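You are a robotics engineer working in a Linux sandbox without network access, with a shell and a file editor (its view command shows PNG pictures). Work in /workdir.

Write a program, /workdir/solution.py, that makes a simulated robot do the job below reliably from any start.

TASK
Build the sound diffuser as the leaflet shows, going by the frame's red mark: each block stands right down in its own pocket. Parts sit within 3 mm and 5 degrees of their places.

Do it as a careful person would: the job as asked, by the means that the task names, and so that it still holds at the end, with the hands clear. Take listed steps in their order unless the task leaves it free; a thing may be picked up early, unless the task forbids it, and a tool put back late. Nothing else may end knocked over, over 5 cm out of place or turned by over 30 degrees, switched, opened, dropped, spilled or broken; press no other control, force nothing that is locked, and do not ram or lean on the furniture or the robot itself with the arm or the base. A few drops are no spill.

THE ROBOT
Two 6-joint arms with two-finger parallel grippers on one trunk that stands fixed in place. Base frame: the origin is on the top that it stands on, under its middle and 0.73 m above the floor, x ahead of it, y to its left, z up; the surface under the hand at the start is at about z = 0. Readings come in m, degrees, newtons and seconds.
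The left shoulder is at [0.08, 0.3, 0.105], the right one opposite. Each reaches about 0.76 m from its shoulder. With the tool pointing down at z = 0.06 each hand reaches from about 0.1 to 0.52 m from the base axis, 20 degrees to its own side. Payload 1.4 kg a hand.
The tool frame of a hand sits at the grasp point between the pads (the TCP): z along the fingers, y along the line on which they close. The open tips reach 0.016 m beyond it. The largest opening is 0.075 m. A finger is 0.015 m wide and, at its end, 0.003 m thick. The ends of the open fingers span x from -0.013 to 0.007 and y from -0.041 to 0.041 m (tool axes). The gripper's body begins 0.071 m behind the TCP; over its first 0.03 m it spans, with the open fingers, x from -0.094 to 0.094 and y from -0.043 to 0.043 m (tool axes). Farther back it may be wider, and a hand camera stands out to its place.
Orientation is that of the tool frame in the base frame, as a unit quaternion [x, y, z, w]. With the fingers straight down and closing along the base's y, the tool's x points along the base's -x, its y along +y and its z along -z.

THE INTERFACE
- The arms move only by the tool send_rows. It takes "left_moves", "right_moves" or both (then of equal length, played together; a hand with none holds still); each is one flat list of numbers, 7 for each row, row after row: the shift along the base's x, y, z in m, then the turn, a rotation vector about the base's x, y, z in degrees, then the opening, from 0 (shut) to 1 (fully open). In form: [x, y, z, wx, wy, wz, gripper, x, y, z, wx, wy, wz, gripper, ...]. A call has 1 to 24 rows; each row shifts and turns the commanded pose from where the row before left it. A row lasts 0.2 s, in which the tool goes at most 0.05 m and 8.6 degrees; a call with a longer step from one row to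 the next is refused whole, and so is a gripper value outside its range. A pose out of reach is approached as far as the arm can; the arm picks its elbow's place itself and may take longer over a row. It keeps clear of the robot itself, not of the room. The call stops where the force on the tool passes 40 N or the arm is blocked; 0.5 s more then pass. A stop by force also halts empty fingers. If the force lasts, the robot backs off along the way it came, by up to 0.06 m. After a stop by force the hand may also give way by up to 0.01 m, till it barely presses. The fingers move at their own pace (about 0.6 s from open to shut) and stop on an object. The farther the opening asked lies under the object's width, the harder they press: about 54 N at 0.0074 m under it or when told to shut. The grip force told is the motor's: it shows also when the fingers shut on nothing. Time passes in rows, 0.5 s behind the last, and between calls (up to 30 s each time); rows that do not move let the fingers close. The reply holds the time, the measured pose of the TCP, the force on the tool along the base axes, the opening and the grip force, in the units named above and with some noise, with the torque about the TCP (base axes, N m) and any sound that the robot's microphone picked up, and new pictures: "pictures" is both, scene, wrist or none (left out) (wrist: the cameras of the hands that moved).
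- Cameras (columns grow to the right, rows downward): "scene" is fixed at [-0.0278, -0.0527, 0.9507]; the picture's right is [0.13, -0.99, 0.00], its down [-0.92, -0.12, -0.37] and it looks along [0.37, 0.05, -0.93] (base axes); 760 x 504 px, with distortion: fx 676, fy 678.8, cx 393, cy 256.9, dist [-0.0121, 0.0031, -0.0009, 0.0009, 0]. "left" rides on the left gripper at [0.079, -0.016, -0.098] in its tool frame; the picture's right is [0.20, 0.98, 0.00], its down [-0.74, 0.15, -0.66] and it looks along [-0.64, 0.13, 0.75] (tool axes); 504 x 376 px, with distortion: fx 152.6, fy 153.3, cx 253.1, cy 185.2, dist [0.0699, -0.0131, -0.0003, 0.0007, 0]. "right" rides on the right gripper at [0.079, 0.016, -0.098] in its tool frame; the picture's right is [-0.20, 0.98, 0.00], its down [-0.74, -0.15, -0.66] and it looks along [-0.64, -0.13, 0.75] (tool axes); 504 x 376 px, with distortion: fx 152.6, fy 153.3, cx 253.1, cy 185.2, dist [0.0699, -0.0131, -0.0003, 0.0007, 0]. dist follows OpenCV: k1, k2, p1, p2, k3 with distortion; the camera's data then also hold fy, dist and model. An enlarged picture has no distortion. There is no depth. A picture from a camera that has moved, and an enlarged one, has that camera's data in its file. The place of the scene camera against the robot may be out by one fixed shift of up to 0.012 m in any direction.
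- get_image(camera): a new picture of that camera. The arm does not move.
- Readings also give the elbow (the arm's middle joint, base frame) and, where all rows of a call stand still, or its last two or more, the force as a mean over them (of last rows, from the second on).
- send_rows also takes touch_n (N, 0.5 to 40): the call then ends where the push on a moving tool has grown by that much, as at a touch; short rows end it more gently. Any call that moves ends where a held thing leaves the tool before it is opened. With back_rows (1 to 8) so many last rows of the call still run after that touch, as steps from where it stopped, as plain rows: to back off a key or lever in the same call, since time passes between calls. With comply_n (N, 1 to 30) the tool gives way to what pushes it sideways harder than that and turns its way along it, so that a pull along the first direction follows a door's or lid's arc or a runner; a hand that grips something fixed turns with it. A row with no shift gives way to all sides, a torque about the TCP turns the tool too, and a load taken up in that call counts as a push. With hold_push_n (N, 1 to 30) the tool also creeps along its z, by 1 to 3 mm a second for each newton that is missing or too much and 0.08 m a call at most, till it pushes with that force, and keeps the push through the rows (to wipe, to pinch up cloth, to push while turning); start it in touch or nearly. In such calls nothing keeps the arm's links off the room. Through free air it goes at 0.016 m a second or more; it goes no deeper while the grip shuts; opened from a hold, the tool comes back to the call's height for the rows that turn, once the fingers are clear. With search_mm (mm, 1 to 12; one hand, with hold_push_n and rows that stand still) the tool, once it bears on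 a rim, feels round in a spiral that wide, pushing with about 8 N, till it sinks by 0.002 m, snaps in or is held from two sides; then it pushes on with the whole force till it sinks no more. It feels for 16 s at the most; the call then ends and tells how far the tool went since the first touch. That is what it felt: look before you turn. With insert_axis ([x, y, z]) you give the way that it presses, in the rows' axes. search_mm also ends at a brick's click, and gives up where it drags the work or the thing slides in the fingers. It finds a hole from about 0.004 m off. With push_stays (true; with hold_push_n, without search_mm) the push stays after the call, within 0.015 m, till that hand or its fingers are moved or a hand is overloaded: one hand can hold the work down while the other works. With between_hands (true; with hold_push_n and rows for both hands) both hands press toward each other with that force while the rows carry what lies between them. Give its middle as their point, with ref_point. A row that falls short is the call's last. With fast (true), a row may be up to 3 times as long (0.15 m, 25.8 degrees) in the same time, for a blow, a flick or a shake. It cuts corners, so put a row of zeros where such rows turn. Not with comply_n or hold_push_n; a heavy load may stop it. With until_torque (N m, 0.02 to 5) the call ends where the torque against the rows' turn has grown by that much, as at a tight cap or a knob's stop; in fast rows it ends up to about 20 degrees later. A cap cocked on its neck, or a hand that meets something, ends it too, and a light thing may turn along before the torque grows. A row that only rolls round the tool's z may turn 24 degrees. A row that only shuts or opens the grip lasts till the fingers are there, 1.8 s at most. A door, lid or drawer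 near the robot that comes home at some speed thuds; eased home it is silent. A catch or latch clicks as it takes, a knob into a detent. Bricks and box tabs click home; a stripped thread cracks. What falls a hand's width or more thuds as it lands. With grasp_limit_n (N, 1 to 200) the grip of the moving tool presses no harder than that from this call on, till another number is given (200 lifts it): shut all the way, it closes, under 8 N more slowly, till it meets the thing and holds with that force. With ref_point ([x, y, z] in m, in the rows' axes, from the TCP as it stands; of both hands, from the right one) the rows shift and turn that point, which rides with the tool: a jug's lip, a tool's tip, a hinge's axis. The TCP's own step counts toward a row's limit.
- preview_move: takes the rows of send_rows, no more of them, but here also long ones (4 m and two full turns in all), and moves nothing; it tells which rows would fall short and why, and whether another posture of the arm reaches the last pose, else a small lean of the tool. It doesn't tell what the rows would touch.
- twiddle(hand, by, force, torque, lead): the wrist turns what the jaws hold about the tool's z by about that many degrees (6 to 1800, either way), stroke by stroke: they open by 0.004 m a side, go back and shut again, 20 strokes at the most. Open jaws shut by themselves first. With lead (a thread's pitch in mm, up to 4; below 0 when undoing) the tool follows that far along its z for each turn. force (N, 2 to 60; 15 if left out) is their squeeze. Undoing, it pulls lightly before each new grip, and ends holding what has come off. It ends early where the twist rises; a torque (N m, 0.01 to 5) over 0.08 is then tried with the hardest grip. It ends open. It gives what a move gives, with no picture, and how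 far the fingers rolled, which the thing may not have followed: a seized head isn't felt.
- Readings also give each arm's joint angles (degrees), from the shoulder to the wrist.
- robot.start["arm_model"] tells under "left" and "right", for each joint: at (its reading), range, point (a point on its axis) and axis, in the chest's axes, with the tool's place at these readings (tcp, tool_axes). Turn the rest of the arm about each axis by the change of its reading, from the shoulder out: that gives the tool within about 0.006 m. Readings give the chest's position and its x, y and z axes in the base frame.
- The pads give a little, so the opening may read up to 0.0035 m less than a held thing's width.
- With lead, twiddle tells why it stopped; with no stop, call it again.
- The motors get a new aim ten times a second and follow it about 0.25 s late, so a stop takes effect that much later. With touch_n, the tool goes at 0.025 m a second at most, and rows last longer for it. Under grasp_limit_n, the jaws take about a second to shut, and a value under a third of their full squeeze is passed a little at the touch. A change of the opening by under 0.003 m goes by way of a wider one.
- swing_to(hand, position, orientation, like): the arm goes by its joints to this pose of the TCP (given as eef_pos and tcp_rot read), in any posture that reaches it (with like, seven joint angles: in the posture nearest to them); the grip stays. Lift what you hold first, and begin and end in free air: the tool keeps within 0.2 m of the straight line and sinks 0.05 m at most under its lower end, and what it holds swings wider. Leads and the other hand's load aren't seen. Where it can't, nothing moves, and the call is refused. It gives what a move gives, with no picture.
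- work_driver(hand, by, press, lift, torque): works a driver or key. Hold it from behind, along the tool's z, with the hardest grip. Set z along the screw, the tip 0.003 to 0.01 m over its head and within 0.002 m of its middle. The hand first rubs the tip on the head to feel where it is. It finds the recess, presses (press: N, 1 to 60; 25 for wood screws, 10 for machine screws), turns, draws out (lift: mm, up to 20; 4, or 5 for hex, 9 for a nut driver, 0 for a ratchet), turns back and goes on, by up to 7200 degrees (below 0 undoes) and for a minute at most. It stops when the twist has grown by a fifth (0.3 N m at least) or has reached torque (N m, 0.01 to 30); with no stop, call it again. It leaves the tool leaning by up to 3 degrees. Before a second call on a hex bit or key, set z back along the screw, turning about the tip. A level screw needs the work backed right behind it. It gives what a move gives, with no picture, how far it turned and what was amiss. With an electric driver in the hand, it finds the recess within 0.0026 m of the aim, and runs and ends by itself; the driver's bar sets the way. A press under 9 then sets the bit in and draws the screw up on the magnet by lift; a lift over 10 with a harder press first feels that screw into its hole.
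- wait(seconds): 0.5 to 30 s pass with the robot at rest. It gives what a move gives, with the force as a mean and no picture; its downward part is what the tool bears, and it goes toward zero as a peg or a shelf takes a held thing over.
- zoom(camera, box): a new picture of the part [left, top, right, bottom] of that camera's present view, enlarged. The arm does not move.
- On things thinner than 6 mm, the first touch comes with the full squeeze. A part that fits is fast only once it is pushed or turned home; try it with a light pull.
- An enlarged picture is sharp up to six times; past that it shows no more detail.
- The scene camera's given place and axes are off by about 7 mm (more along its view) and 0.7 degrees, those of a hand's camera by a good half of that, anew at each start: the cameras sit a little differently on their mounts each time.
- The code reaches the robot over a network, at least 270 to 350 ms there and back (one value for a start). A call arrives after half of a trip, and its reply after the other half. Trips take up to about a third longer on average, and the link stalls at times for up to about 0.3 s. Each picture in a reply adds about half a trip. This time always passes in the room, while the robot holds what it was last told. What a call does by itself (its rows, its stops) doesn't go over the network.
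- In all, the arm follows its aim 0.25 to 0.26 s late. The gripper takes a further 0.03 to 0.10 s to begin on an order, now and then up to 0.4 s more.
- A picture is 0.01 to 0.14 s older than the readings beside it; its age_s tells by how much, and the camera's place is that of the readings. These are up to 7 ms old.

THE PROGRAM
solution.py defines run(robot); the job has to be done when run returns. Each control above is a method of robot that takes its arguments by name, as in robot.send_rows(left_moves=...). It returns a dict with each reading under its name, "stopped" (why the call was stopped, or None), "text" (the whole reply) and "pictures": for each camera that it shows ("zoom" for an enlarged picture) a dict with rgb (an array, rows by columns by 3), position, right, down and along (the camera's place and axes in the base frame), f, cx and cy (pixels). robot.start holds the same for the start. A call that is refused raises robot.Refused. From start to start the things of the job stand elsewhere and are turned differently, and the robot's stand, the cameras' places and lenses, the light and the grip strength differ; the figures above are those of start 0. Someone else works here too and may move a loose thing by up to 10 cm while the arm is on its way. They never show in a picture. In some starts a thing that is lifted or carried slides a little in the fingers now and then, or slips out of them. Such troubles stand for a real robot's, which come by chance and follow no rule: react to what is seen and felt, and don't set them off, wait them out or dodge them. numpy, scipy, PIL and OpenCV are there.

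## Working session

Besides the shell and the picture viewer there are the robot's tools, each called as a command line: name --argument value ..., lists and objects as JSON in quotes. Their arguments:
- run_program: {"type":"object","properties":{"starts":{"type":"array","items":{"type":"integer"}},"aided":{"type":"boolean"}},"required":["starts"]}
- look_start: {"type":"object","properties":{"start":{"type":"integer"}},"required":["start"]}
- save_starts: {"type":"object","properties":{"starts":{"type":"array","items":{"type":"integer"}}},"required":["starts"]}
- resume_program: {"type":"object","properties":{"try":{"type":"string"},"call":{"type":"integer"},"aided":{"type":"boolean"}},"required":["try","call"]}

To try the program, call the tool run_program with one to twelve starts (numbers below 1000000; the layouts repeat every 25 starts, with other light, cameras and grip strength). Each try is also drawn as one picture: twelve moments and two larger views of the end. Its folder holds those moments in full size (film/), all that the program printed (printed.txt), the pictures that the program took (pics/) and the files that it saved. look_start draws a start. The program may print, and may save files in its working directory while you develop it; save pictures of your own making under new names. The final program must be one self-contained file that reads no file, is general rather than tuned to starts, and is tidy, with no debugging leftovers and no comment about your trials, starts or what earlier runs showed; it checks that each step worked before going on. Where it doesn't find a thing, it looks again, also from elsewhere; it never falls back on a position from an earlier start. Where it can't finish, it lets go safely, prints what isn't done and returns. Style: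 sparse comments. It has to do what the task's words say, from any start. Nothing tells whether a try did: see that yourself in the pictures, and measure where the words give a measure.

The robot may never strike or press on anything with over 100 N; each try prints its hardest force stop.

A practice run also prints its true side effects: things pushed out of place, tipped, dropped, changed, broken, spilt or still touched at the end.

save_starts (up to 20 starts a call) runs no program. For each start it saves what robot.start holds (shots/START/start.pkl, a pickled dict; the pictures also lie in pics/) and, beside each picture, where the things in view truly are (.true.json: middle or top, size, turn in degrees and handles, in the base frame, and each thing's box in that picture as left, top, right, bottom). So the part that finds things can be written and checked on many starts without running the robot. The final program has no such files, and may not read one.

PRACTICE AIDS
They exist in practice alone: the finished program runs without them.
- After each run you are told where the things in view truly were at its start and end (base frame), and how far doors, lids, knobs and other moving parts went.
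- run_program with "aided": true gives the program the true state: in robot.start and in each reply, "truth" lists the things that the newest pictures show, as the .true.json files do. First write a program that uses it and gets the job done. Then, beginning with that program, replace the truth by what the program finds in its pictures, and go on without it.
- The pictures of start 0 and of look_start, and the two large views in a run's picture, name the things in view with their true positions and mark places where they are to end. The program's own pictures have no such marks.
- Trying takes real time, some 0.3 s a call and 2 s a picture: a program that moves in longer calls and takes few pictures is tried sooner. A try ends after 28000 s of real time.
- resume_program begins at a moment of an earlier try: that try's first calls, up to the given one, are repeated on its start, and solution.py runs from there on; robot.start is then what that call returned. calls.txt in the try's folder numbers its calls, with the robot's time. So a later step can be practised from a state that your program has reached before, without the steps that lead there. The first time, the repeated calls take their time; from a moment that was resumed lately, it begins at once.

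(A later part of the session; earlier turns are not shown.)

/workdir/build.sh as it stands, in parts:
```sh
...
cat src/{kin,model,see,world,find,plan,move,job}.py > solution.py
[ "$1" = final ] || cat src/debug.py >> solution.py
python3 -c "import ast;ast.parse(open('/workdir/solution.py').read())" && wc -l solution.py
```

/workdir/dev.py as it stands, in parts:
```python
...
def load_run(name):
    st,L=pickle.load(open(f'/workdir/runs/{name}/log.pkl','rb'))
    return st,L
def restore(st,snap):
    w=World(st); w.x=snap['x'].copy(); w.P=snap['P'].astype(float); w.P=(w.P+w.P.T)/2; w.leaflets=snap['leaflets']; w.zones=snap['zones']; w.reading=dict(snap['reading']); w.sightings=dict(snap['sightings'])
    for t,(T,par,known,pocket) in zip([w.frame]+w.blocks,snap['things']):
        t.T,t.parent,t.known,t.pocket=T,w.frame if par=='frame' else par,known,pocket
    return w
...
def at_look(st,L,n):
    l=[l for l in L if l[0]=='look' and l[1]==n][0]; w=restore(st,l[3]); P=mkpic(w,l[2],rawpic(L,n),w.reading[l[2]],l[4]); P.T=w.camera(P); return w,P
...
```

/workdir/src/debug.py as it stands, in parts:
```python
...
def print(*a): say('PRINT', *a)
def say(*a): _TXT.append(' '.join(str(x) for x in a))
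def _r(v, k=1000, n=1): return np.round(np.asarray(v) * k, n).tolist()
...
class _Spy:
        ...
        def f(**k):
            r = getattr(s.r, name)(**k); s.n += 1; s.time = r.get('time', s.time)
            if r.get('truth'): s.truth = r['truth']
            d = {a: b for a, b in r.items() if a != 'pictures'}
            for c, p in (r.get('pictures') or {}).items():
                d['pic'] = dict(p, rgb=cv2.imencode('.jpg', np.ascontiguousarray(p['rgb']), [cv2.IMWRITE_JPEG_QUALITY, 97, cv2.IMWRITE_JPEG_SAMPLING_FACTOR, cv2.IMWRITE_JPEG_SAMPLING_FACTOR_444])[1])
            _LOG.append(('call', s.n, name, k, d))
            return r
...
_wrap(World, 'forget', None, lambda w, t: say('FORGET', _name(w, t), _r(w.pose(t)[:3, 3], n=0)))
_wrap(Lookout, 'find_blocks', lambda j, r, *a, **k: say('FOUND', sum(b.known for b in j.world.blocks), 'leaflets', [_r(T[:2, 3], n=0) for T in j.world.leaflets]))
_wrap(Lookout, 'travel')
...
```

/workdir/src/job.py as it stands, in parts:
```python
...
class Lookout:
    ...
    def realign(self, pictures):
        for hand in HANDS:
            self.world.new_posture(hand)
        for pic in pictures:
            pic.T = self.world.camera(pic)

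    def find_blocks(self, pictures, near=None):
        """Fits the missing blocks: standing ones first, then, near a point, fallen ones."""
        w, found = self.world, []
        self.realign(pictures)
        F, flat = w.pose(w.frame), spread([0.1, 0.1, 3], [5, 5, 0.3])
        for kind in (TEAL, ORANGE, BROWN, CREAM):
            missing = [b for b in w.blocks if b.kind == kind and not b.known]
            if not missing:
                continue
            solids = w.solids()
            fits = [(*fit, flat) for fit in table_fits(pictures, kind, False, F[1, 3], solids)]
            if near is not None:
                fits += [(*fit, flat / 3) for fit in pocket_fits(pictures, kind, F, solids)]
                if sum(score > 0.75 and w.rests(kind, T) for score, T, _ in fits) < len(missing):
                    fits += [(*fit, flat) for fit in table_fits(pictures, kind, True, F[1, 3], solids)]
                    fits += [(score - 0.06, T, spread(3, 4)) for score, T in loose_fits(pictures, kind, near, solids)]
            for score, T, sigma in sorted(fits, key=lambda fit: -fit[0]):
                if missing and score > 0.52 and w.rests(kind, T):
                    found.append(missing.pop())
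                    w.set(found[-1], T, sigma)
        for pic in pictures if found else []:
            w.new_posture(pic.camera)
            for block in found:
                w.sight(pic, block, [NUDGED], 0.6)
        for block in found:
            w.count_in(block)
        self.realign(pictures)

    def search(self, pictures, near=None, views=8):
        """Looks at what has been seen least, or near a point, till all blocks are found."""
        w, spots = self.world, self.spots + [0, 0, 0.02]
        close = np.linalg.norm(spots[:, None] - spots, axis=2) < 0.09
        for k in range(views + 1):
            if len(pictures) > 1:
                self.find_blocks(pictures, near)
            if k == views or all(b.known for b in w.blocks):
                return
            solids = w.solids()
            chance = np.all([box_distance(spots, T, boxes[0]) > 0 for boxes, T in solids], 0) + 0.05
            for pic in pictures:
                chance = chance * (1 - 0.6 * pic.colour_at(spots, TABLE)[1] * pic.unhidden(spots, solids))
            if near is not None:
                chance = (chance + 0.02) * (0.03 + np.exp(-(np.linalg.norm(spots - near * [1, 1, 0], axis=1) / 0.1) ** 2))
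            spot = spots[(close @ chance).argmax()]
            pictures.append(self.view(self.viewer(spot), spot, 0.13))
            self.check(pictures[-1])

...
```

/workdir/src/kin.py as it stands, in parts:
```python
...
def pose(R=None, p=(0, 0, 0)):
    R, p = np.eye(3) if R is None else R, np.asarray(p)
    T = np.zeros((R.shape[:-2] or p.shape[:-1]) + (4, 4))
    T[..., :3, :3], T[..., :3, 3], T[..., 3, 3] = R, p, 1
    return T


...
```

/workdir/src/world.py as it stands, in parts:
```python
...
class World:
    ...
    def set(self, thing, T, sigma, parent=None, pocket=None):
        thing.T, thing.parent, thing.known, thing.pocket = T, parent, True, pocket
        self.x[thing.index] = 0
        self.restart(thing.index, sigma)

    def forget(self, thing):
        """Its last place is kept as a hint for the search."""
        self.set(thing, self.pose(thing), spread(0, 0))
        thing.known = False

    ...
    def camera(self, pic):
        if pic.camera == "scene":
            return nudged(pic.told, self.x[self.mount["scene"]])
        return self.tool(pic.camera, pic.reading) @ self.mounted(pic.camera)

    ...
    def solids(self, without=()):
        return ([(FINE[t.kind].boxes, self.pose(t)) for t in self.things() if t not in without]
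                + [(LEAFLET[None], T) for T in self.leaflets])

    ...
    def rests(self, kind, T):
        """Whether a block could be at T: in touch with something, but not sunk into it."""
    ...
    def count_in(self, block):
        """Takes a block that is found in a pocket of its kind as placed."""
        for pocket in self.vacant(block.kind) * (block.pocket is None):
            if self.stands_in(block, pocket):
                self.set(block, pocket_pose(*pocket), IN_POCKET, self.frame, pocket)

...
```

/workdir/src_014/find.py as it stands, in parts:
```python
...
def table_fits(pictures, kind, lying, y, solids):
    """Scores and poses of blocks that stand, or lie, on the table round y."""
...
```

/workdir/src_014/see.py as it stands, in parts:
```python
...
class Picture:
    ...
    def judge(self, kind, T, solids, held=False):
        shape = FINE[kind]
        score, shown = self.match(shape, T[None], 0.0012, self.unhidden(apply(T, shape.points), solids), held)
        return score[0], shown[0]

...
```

View /workdir/m.png

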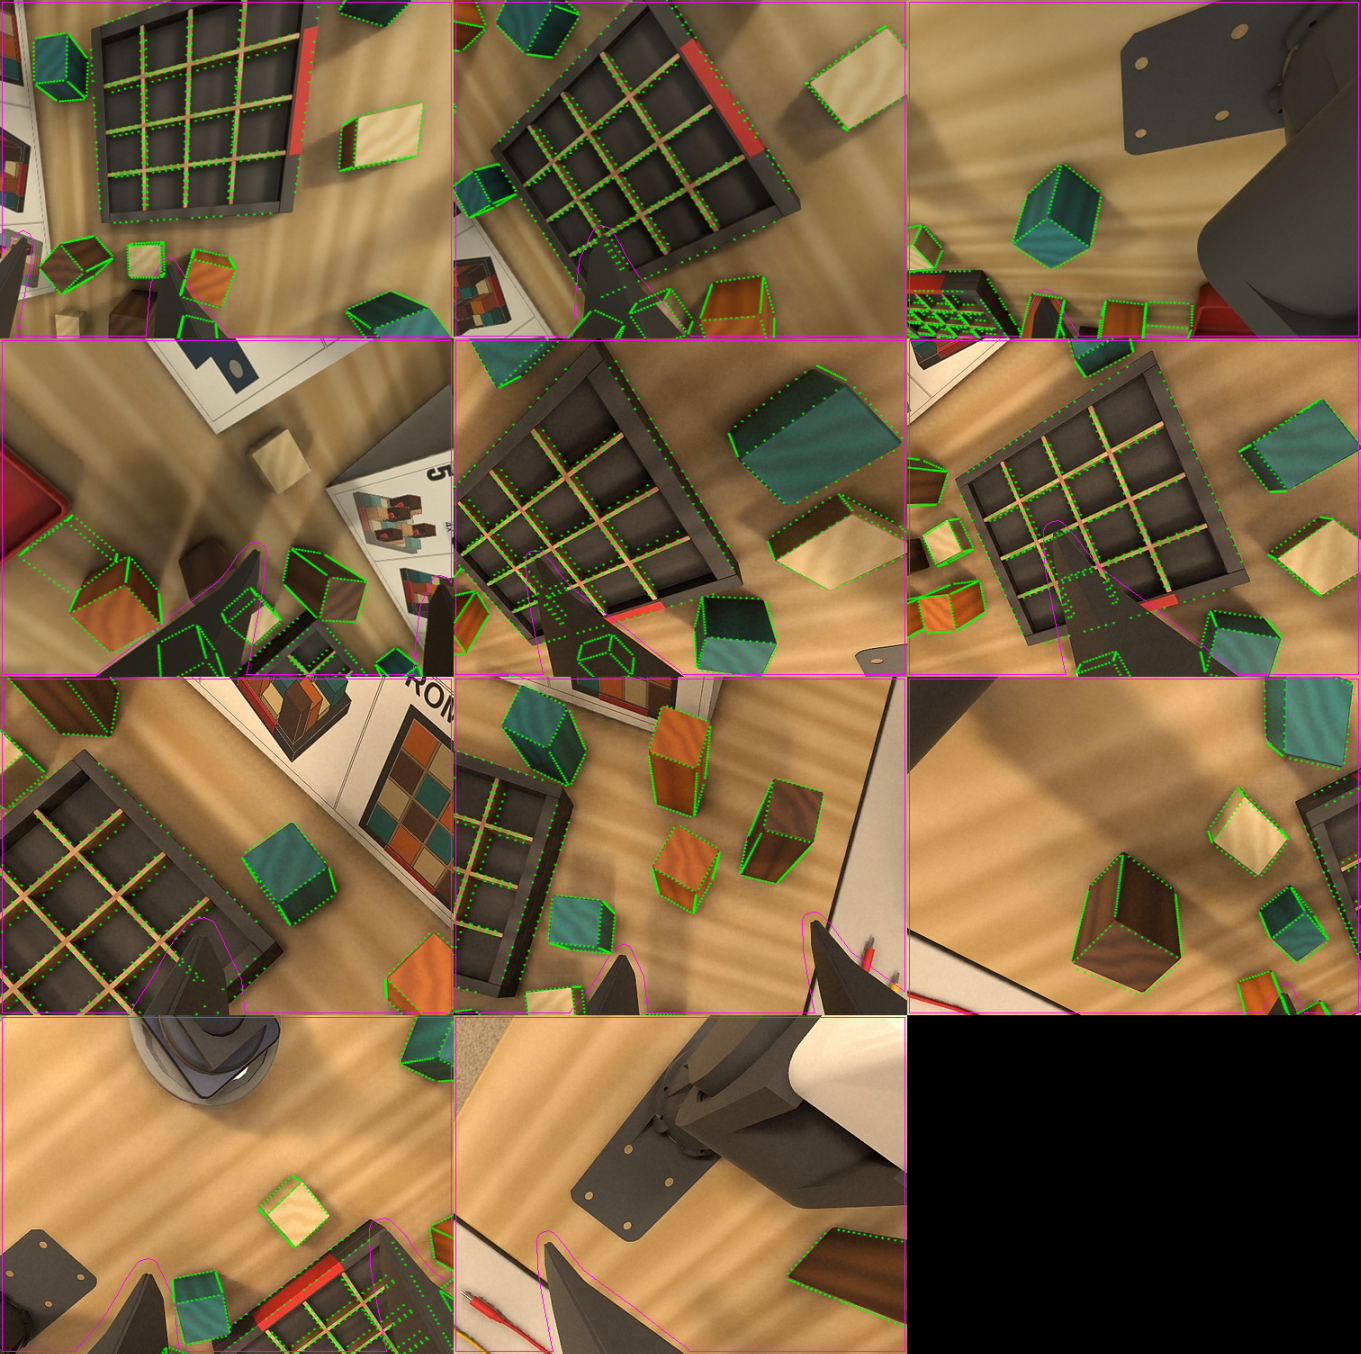

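View /workdir/tmp/s.png

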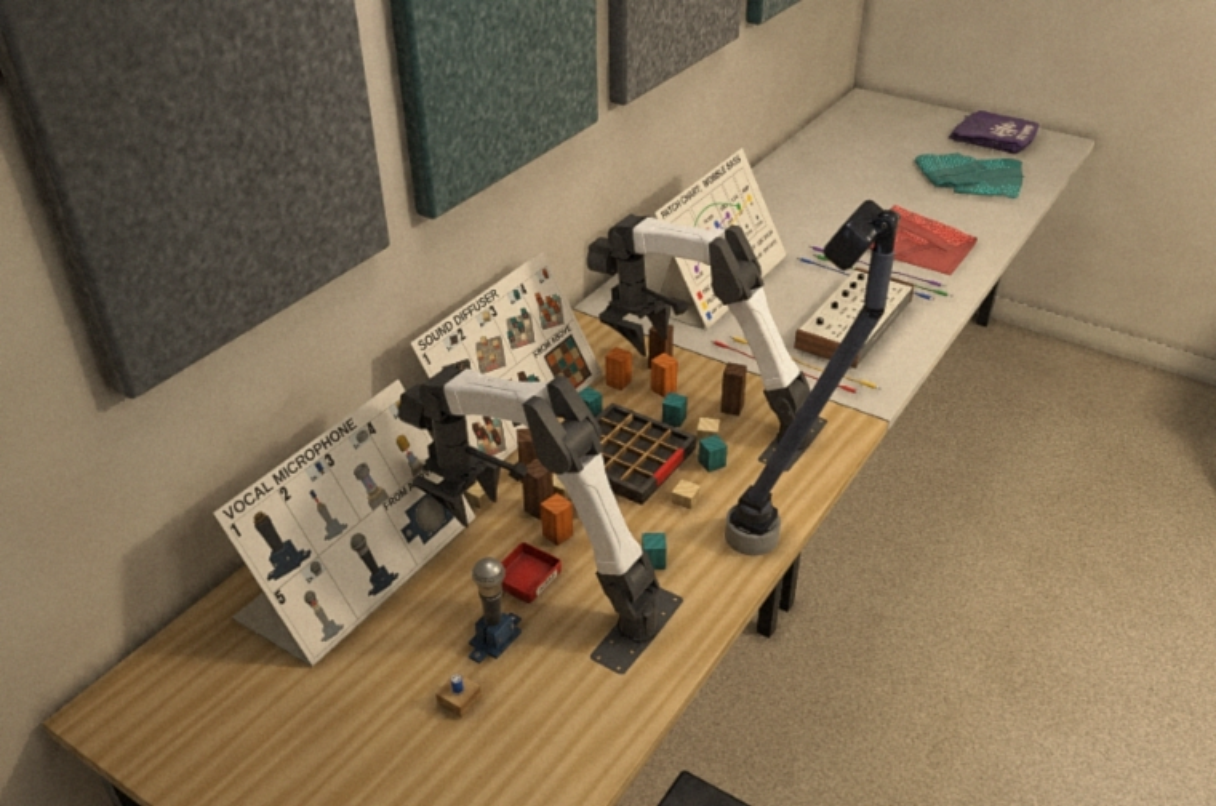

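```bash
cd /workdir && sed -n 1,60p runs/020_start67/log.txt | cut -c1-170 | grep -v "^  #.* t[0-9]"; cat > t63.py <<'E'
exec(open('dev.py').read())
st,L=load_run('020_start67')
w=restore(st,[l for l in L if l[0]=='look' and l[1]==27][0][3])
pics=[]
for n in (5,7,9,11,14,16,19,21,23,25):
    _,P=at_look(st,L,n); P.T=w.camera(P); pics.append(P)
for b in w.blocks[:4]: w.forget(b)
for s,T in sorted(table_fits(pics,0,False,w.pose(w.frame)[1,3],w.solids()),key=lambda f:-f[0]):
    print(round(s,2),np.round(T[:3,3]*1000),w.rests(0,T),[tuple(np.round(P.judge(0,T,w.solids()),2).tolist()) for P in pics if P.judge(0,T,w.solids())[1]>.05])
print(w.leaflets)
E
python3 t63.py
```

```text
      see fingers True 0.85/0.89 [1.6, 0.9, -4.6] [0.4, -0.4, -0.3]
      see fingers True 0.60/0.82 [-1.6, 0.0, 5.1] [-0.2, -0.3, -0.6]
FIND FRAME ()
  #5 look l f 293 drift [0.2, 0.1, 0.0]
      see frame True 0.65/0.91 [-0.1, 3.2, 3.4] [0.3, 1.4, 0.2]
  #7 look l f 399 drift [-0.4, -0.0, -0.1]
      see frame True 0.71/0.97 0.70/0.97 [-3.7, -3.5, -0.4] [-0.7, 0.1, 0.1]
  #9 look l f 348 drift [-0.6, 0.4, -0.7]
      see frame None 0.67/0.40 0.32/0.26 [0.0, 0.0, -0.0] [-0.0, 0.0, 0.0]
  #11 look l f 376 drift [0.2, 0.6, 0.4]
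      see frame True 0.61/0.94 0.65/0.94 [2.9, 8.7, -5.5] [1.4, -0.2, 0.6]
  #14 look r f 332 drift [1.7, -0.6, 0.1]
      see frame True 0.67/0.94 0.67/0.94 [27.2, 19.8, 13.4] [1.5, -6.8, 4.2]
  #16 look r f 403 drift [1.9, -0.1, 0.8]
      see frame True 0.67/0.96 0.68/0.96 [2.0, 2.0, 4.5] [0.2, -0.1, -0.4]
  #19 look r f 683 drift [1.0, 0.5, 0.7]
      see frame True 0.66/0.95 0.66/0.95 [3.7, 0.8, 2.1] [0.1, -0.5, 0.2]
  #21 look r f 361 drift [1.5, 0.3, 0.7]
      see frame True 0.75/0.93 0.76/0.94 [-1.4, -1.6, -0.4] [-0.3, -0.0, 0.3]
  #23 look r f 337 drift [0.0, 0.1, -0.3]
      see frame True 0.87/0.98 [-5.8, 3.5, -3.3] [0.4, 0.5, 0.3]
  #25 look r f 445 drift [0.3, 0.3, 0.1]
      see frame True 0.67/0.88 0.68/0.88 [-3.2, 2.6, -0.3] [0.4, 0.5, 0.3]
SEARCH None
      see b4 True 0.88/0.87 [7.1, -4.4, -1.8] [-0.2, -0.0, -2.0]
      see b11 True 0.86/0.92 [-2.8, 1.3, 0.4] [-0.2, -0.0, -1.6]
      see b4 True 0.85/0.93 [3.2, 1.7, -4.8] [0.1, 0.1, -0.4]
      see b8 True 0.90/0.88 [-3.8, -0.3, 0.0] [-0.1, 0.0, 2.2]
      see b0 True 0.57/0.80 0.56/0.82 [18.4, -1.3, -0.4] [-0.0, -0.0, -3.1]
      see b8 True 0.84/0.80 [1.5, 0.5, -2.2] [-0.3, -0.1, -0.1]
      see b6 True 0.90/0.92 [-1.4, 1.5, -1.7] [0.2, 0.1, 0.0]
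      see b14 True 0.91/0.90 [1.9, -2.4, -0.1] [-0.0, 0.0, -0.0]
FOUND 15 leaflets [[511.0, -70.0], [451.0, 450.0]]
  #27 look r f 339 drift [0.1, 0.6, 0.1]
      see frame None [-0.0, -0.0, 0.0] [-0.0, 0.0, -0.0]
FOUND 16 leaflets [[511.0, -70.0], [451.0, 450.0]]
PICK right b3 [203.0, -215.0, 15.0] lean 0 q [46.0, -20.0, 141.0, 53.0, 0.0, -71.0] cost 0.2 cpu 16
  #32 look r f 294 drift [1.1, -0.8, 0.2]
      see frame True 0.84/0.86 [0.5, -1.3, 0.2] [-0.1, -0.1, -0.2]
  #34 look r f 585 drift [0.9, -0.6, 0.1]
      see frame None [0.0, -0.0, 0.0] [0.0, 0.0, -0.0]
0.82 [ 203. -216.   15.] True [(0.84, 0.87), (0.9, 0.86), (0.84, 0.44), (0.86, 1.0)]
0.81 [ 203. -216.   15.] True [(0.83, 0.87), (0.9, 0.86), (0.85, 0.43), (0.85, 1.0)]
0.8 [143. -18.  15.] True [(0.77, 1.0), (0.83, 0.85), (0.63, 0.6), (0.91, 1.0)]
0.79 [359.  90.  15.] True [(0.71, 0.8), (0.7, 0.36), (0.71, 0.42), (0.99, 0.07), (0.81, 1.0), (0.79, 0.49)]
0.79 [142. -18.  15.] True [(0.77, 1.0), (0.86, 0.85), (0.68, 0.6), (0.9, 1.0)]
0.78 [359.  91.  15.] True [(0.7, 0.8), (0.67, 0.36), (0.74, 0.42), (0.99, 0.1), (0.81, 1.0), (0.77, 0.49)]
0.57 [481. 196.  15.] True [(0.6, 0.69), (0.55, 1.0)]
0.56 [481. 196.  15.] True [(0.59, 0.71), (0.58, 1.0)]
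0.55 [292. 242.  15.] True [(0.8, 0.73), (0.43, 1.0)]
0.53 [358.  77.  15.] True [(0.37, 0.89), (0.53, 0.41), (0.59, 0.52), (0.16, 0.09), (0.5, 1.0), (0.58, 0.38)]
0.52 [303. 242.  15.] True [(0.75, 0.64), (0.49, 1.0)]
0.48 [418. 126.  15.] True [(0.56, 0.95), (0.08, 0.67), (0.39, 0.35), (0.14, 0.17)]
0.48 [290. 152.  15.] True [(0.36, 0.07), (0.25, 0.12), (0.67, 0.66), (0.0, 0.21), (0.1, 0.47)]
0.48 [267. 241.  15.] True [(0.58, 1.0), (0.38, 0.83), (0.0, 0.14)]
0.41 [436. -68.  15.] True [(0.01, 0.72), (0.11, 0.59), (0.55, 1.0), (0.41, 0.79), (0.05, 0.75), (0.43, 1.0), (0.02, 0.38)]
0.38 [436. -48.  15.] True [(0.02, 0.7), (0.11, 0.57), (0.54, 0.99), (0.47, 0.65), (0.06, 0.75), (0.41, 1.0), (0.05, 0.34)]
0.38 [437. -52.  15.] True [(0.0, 0.73), (0.07, 0.59), (0.52, 1.0), (0.43, 0.67), (0.02, 0.77), (0.43, 1.0), (0.06, 0.38)]
0.37 [ 242. -200.   15.] True [(0.11, 0.29), (0.4, 0.76), (0.42, 0.87), (0.39, 0.86), (0.34, 0.99)]
0.36 [ 457. -331.   15.] True [(0.37, 1.0)]
0.32 [317.  76.  15.] True [(0.35, 0.7), (0.17, 0.66), (0.02, 0.35), (0.06, 0.25), (0.06, 0.29), (0.34, 0.85), (0.11, 0.06)]
0.32 [ 439. -330.   15.] True [(0.32, 1.0)]
0.31 [456. -98.  15.] True [(0.15, 1.0), (0.49, 1.0), (0.11, 1.0), (0.23, 0.47), (0.09, 0.6), (0.25, 0.65), (0.13, 0.61)]
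0.31 [ 356. -346.   15.] True [(0.33, 1.0), (0.24, 0.44)]
0.3 [406. 115.  15.] False [(0.3, 0.79), (0.19, 0.49), (0.5, 0.48), (0.3, 0.32)]
0.3 [466. -66.  15.] True [(0.29, 1.0), (0.28, 1.0), (0.37, 1.0), (0.27, 0.42), (0.11, 1.0), (0.22, 1.0), (0.19, 0.48)]
0.29 [405. 114.  15.] False [(0.29, 0.78), (0.16, 0.5), (0.43, 0.49), (0.39, 0.3)]
0.28 [403.  95.  15.] False [(0.17, 0.78), (0.2, 0.59), (0.1, 0.68), (0.4, 0.53)]
0.27 [169. -56.  15.] True [(0.33, 1.0), (0.2, 1.0), (0.19, 0.39), (0.0, 0.3), (0.26, 1.0)]
0.27 [ 169. -100.   15.] True [(0.08, 0.86), (0.01, 0.69), (0.34, 0.66), (0.28, 0.39), (0.32, 0.09), (0.0, 0.05), (0.33, 0.92)]
0.25 [ 470. -225.   15.] True [(0.14, 0.5), (0.18, 0.32), (0.12, 0.62), (0.22, 0.58), (0.49, 0.53)]
0.25 [426.  16.  15.] False [(0.3, 0.49), (0.0, 0.42), (0.0, 0.13), (0.01, 0.55), (0.44, 0.64)]
0.22 [ 235. -254.   15.] True [(0.48, 0.36), (0.33, 0.48), (0.15, 0.26), (0.21, 1.0)]
0.21 [319. 106.  15.] False [(0.07, 0.39), (0.12, 0.3), (0.0, 0.11), (0.08, 0.15), (0.29, 0.66), (0.0, 0.1)]
0.2 [426.   9.  15.] False [(0.32, 0.48), (0.0, 0.44), (0.07, 0.16), (0.01, 0.55), (0.4, 0.64)]
0.19 [ 457. -193.   15.] True [(0.33, 0.35), (0.37, 0.59), (0.12, 1.0), (0.09, 1.0), (0.19, 0.46)]
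0.19 [ 454. -219.   15.] True [(0.03, 0.42), (0.04, 0.55), (0.04, 0.85), (0.27, 0.79), (0.31, 0.54)]
0.18 [ 249. -225.   15.] True [(0.0, 0.2), (0.4, 0.43), (0.16, 0.58), (0.12, 0.43), (0.11, 0.87)]
0.16 [ 101. -260.   15.] True [(0.02, 0.53), (0.4, 0.54)]
0.16 [ 494. -136.   15.] False [(0.04, 0.65), (0.05, 0.54), (0.19, 0.48), (0.14, 0.6), (0.06, 0.3)]
0.05 [ 296. -181.   15.] False [(0.02, 0.32), (0.09, 0.4), (0.21, 0.39), (0.02, 0.33), (0.08, 0.33)]
[array([[ 0.866,  0.014,  0.5  ,  0.511],
       [-0.012,  1.   , -0.007, -0.07 ],
       [-0.5  ,  0.   ,  0.866,  0.   ],
       [ 0.   ,  0.   ,  0.   ,  1.   ]]), array([[ 0.866, -0.001,  0.5  ,  0.451],
       [ 0.001,  1.   ,  0.001,  0.45 ],
       [-0.5  ,  0.   ,  0.866,  0.   ],
       [ 0.   ,  0.   ,  0.   ,  1.   ]])]
```

```bash
cd /workdir && python3 - <<'E'
s=open('src/job.py').read()
s=s.replace('''    def find_blocks(self, pictures, near=None):
        """Fits the missing blocks: standing ones first, then, near a point, fallen ones."""
        w, found = self.world, []
''','''    def find_blocks(self, pictures, near, looks):
        """Fits the missing blocks: standing ones first, then, near a point, fallen ones.
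        Returns the places of faint fits that have not yet had that many looks."""
        w, found, faint = self.world, [], []
''')
s=s.replace('''                if missing and score > 0.52 and w.rests(kind, T):
                    found.append(missing.pop())
                    w.set(found[-1], T, sigma)
''','''                if missing and score > 0.52 and w.rests(kind, T):
                    block = missing.pop()
                    if score < 0.68 and sum(pic.judge(kind, T, solids)[1] > 0.5 for pic in pictures) < looks:
                        faint.append(T[:3, 3])
                    else:
                        found.append(block)
                        w.set(block, T, sigma)
''')
s=s.replace('''            w.count_in(block)
        self.realign(pictures)

''','''            w.count_in(block)
        self.realign(pictures)
        return faint

''')
s=s.replace('''            if len(pictures) > 1:
                self.find_blocks(pictures, near)
''','''            faint = self.find_blocks(pictures, near, 4 * (k < views)) if len(pictures) > 1 else []
''')
s=s.replace('''            spot = spots[(close @ chance).argmax()]
''','''            spot = faint[0] if faint else spots[(close @ chance).argmax()]
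''')
open('src/job.py','w').write(s)
s=open('src/debug.py').read()
s=s.replace("say('FOUND', sum(b.known for b in j.world.blocks), ","say('FOUND', sum(b.known for b in j.world.blocks), 'faint', _r(r, n=0), ")
open('src/debug.py','w').write(s)
E
./build.sh
```

```text
2055 solution.py
```

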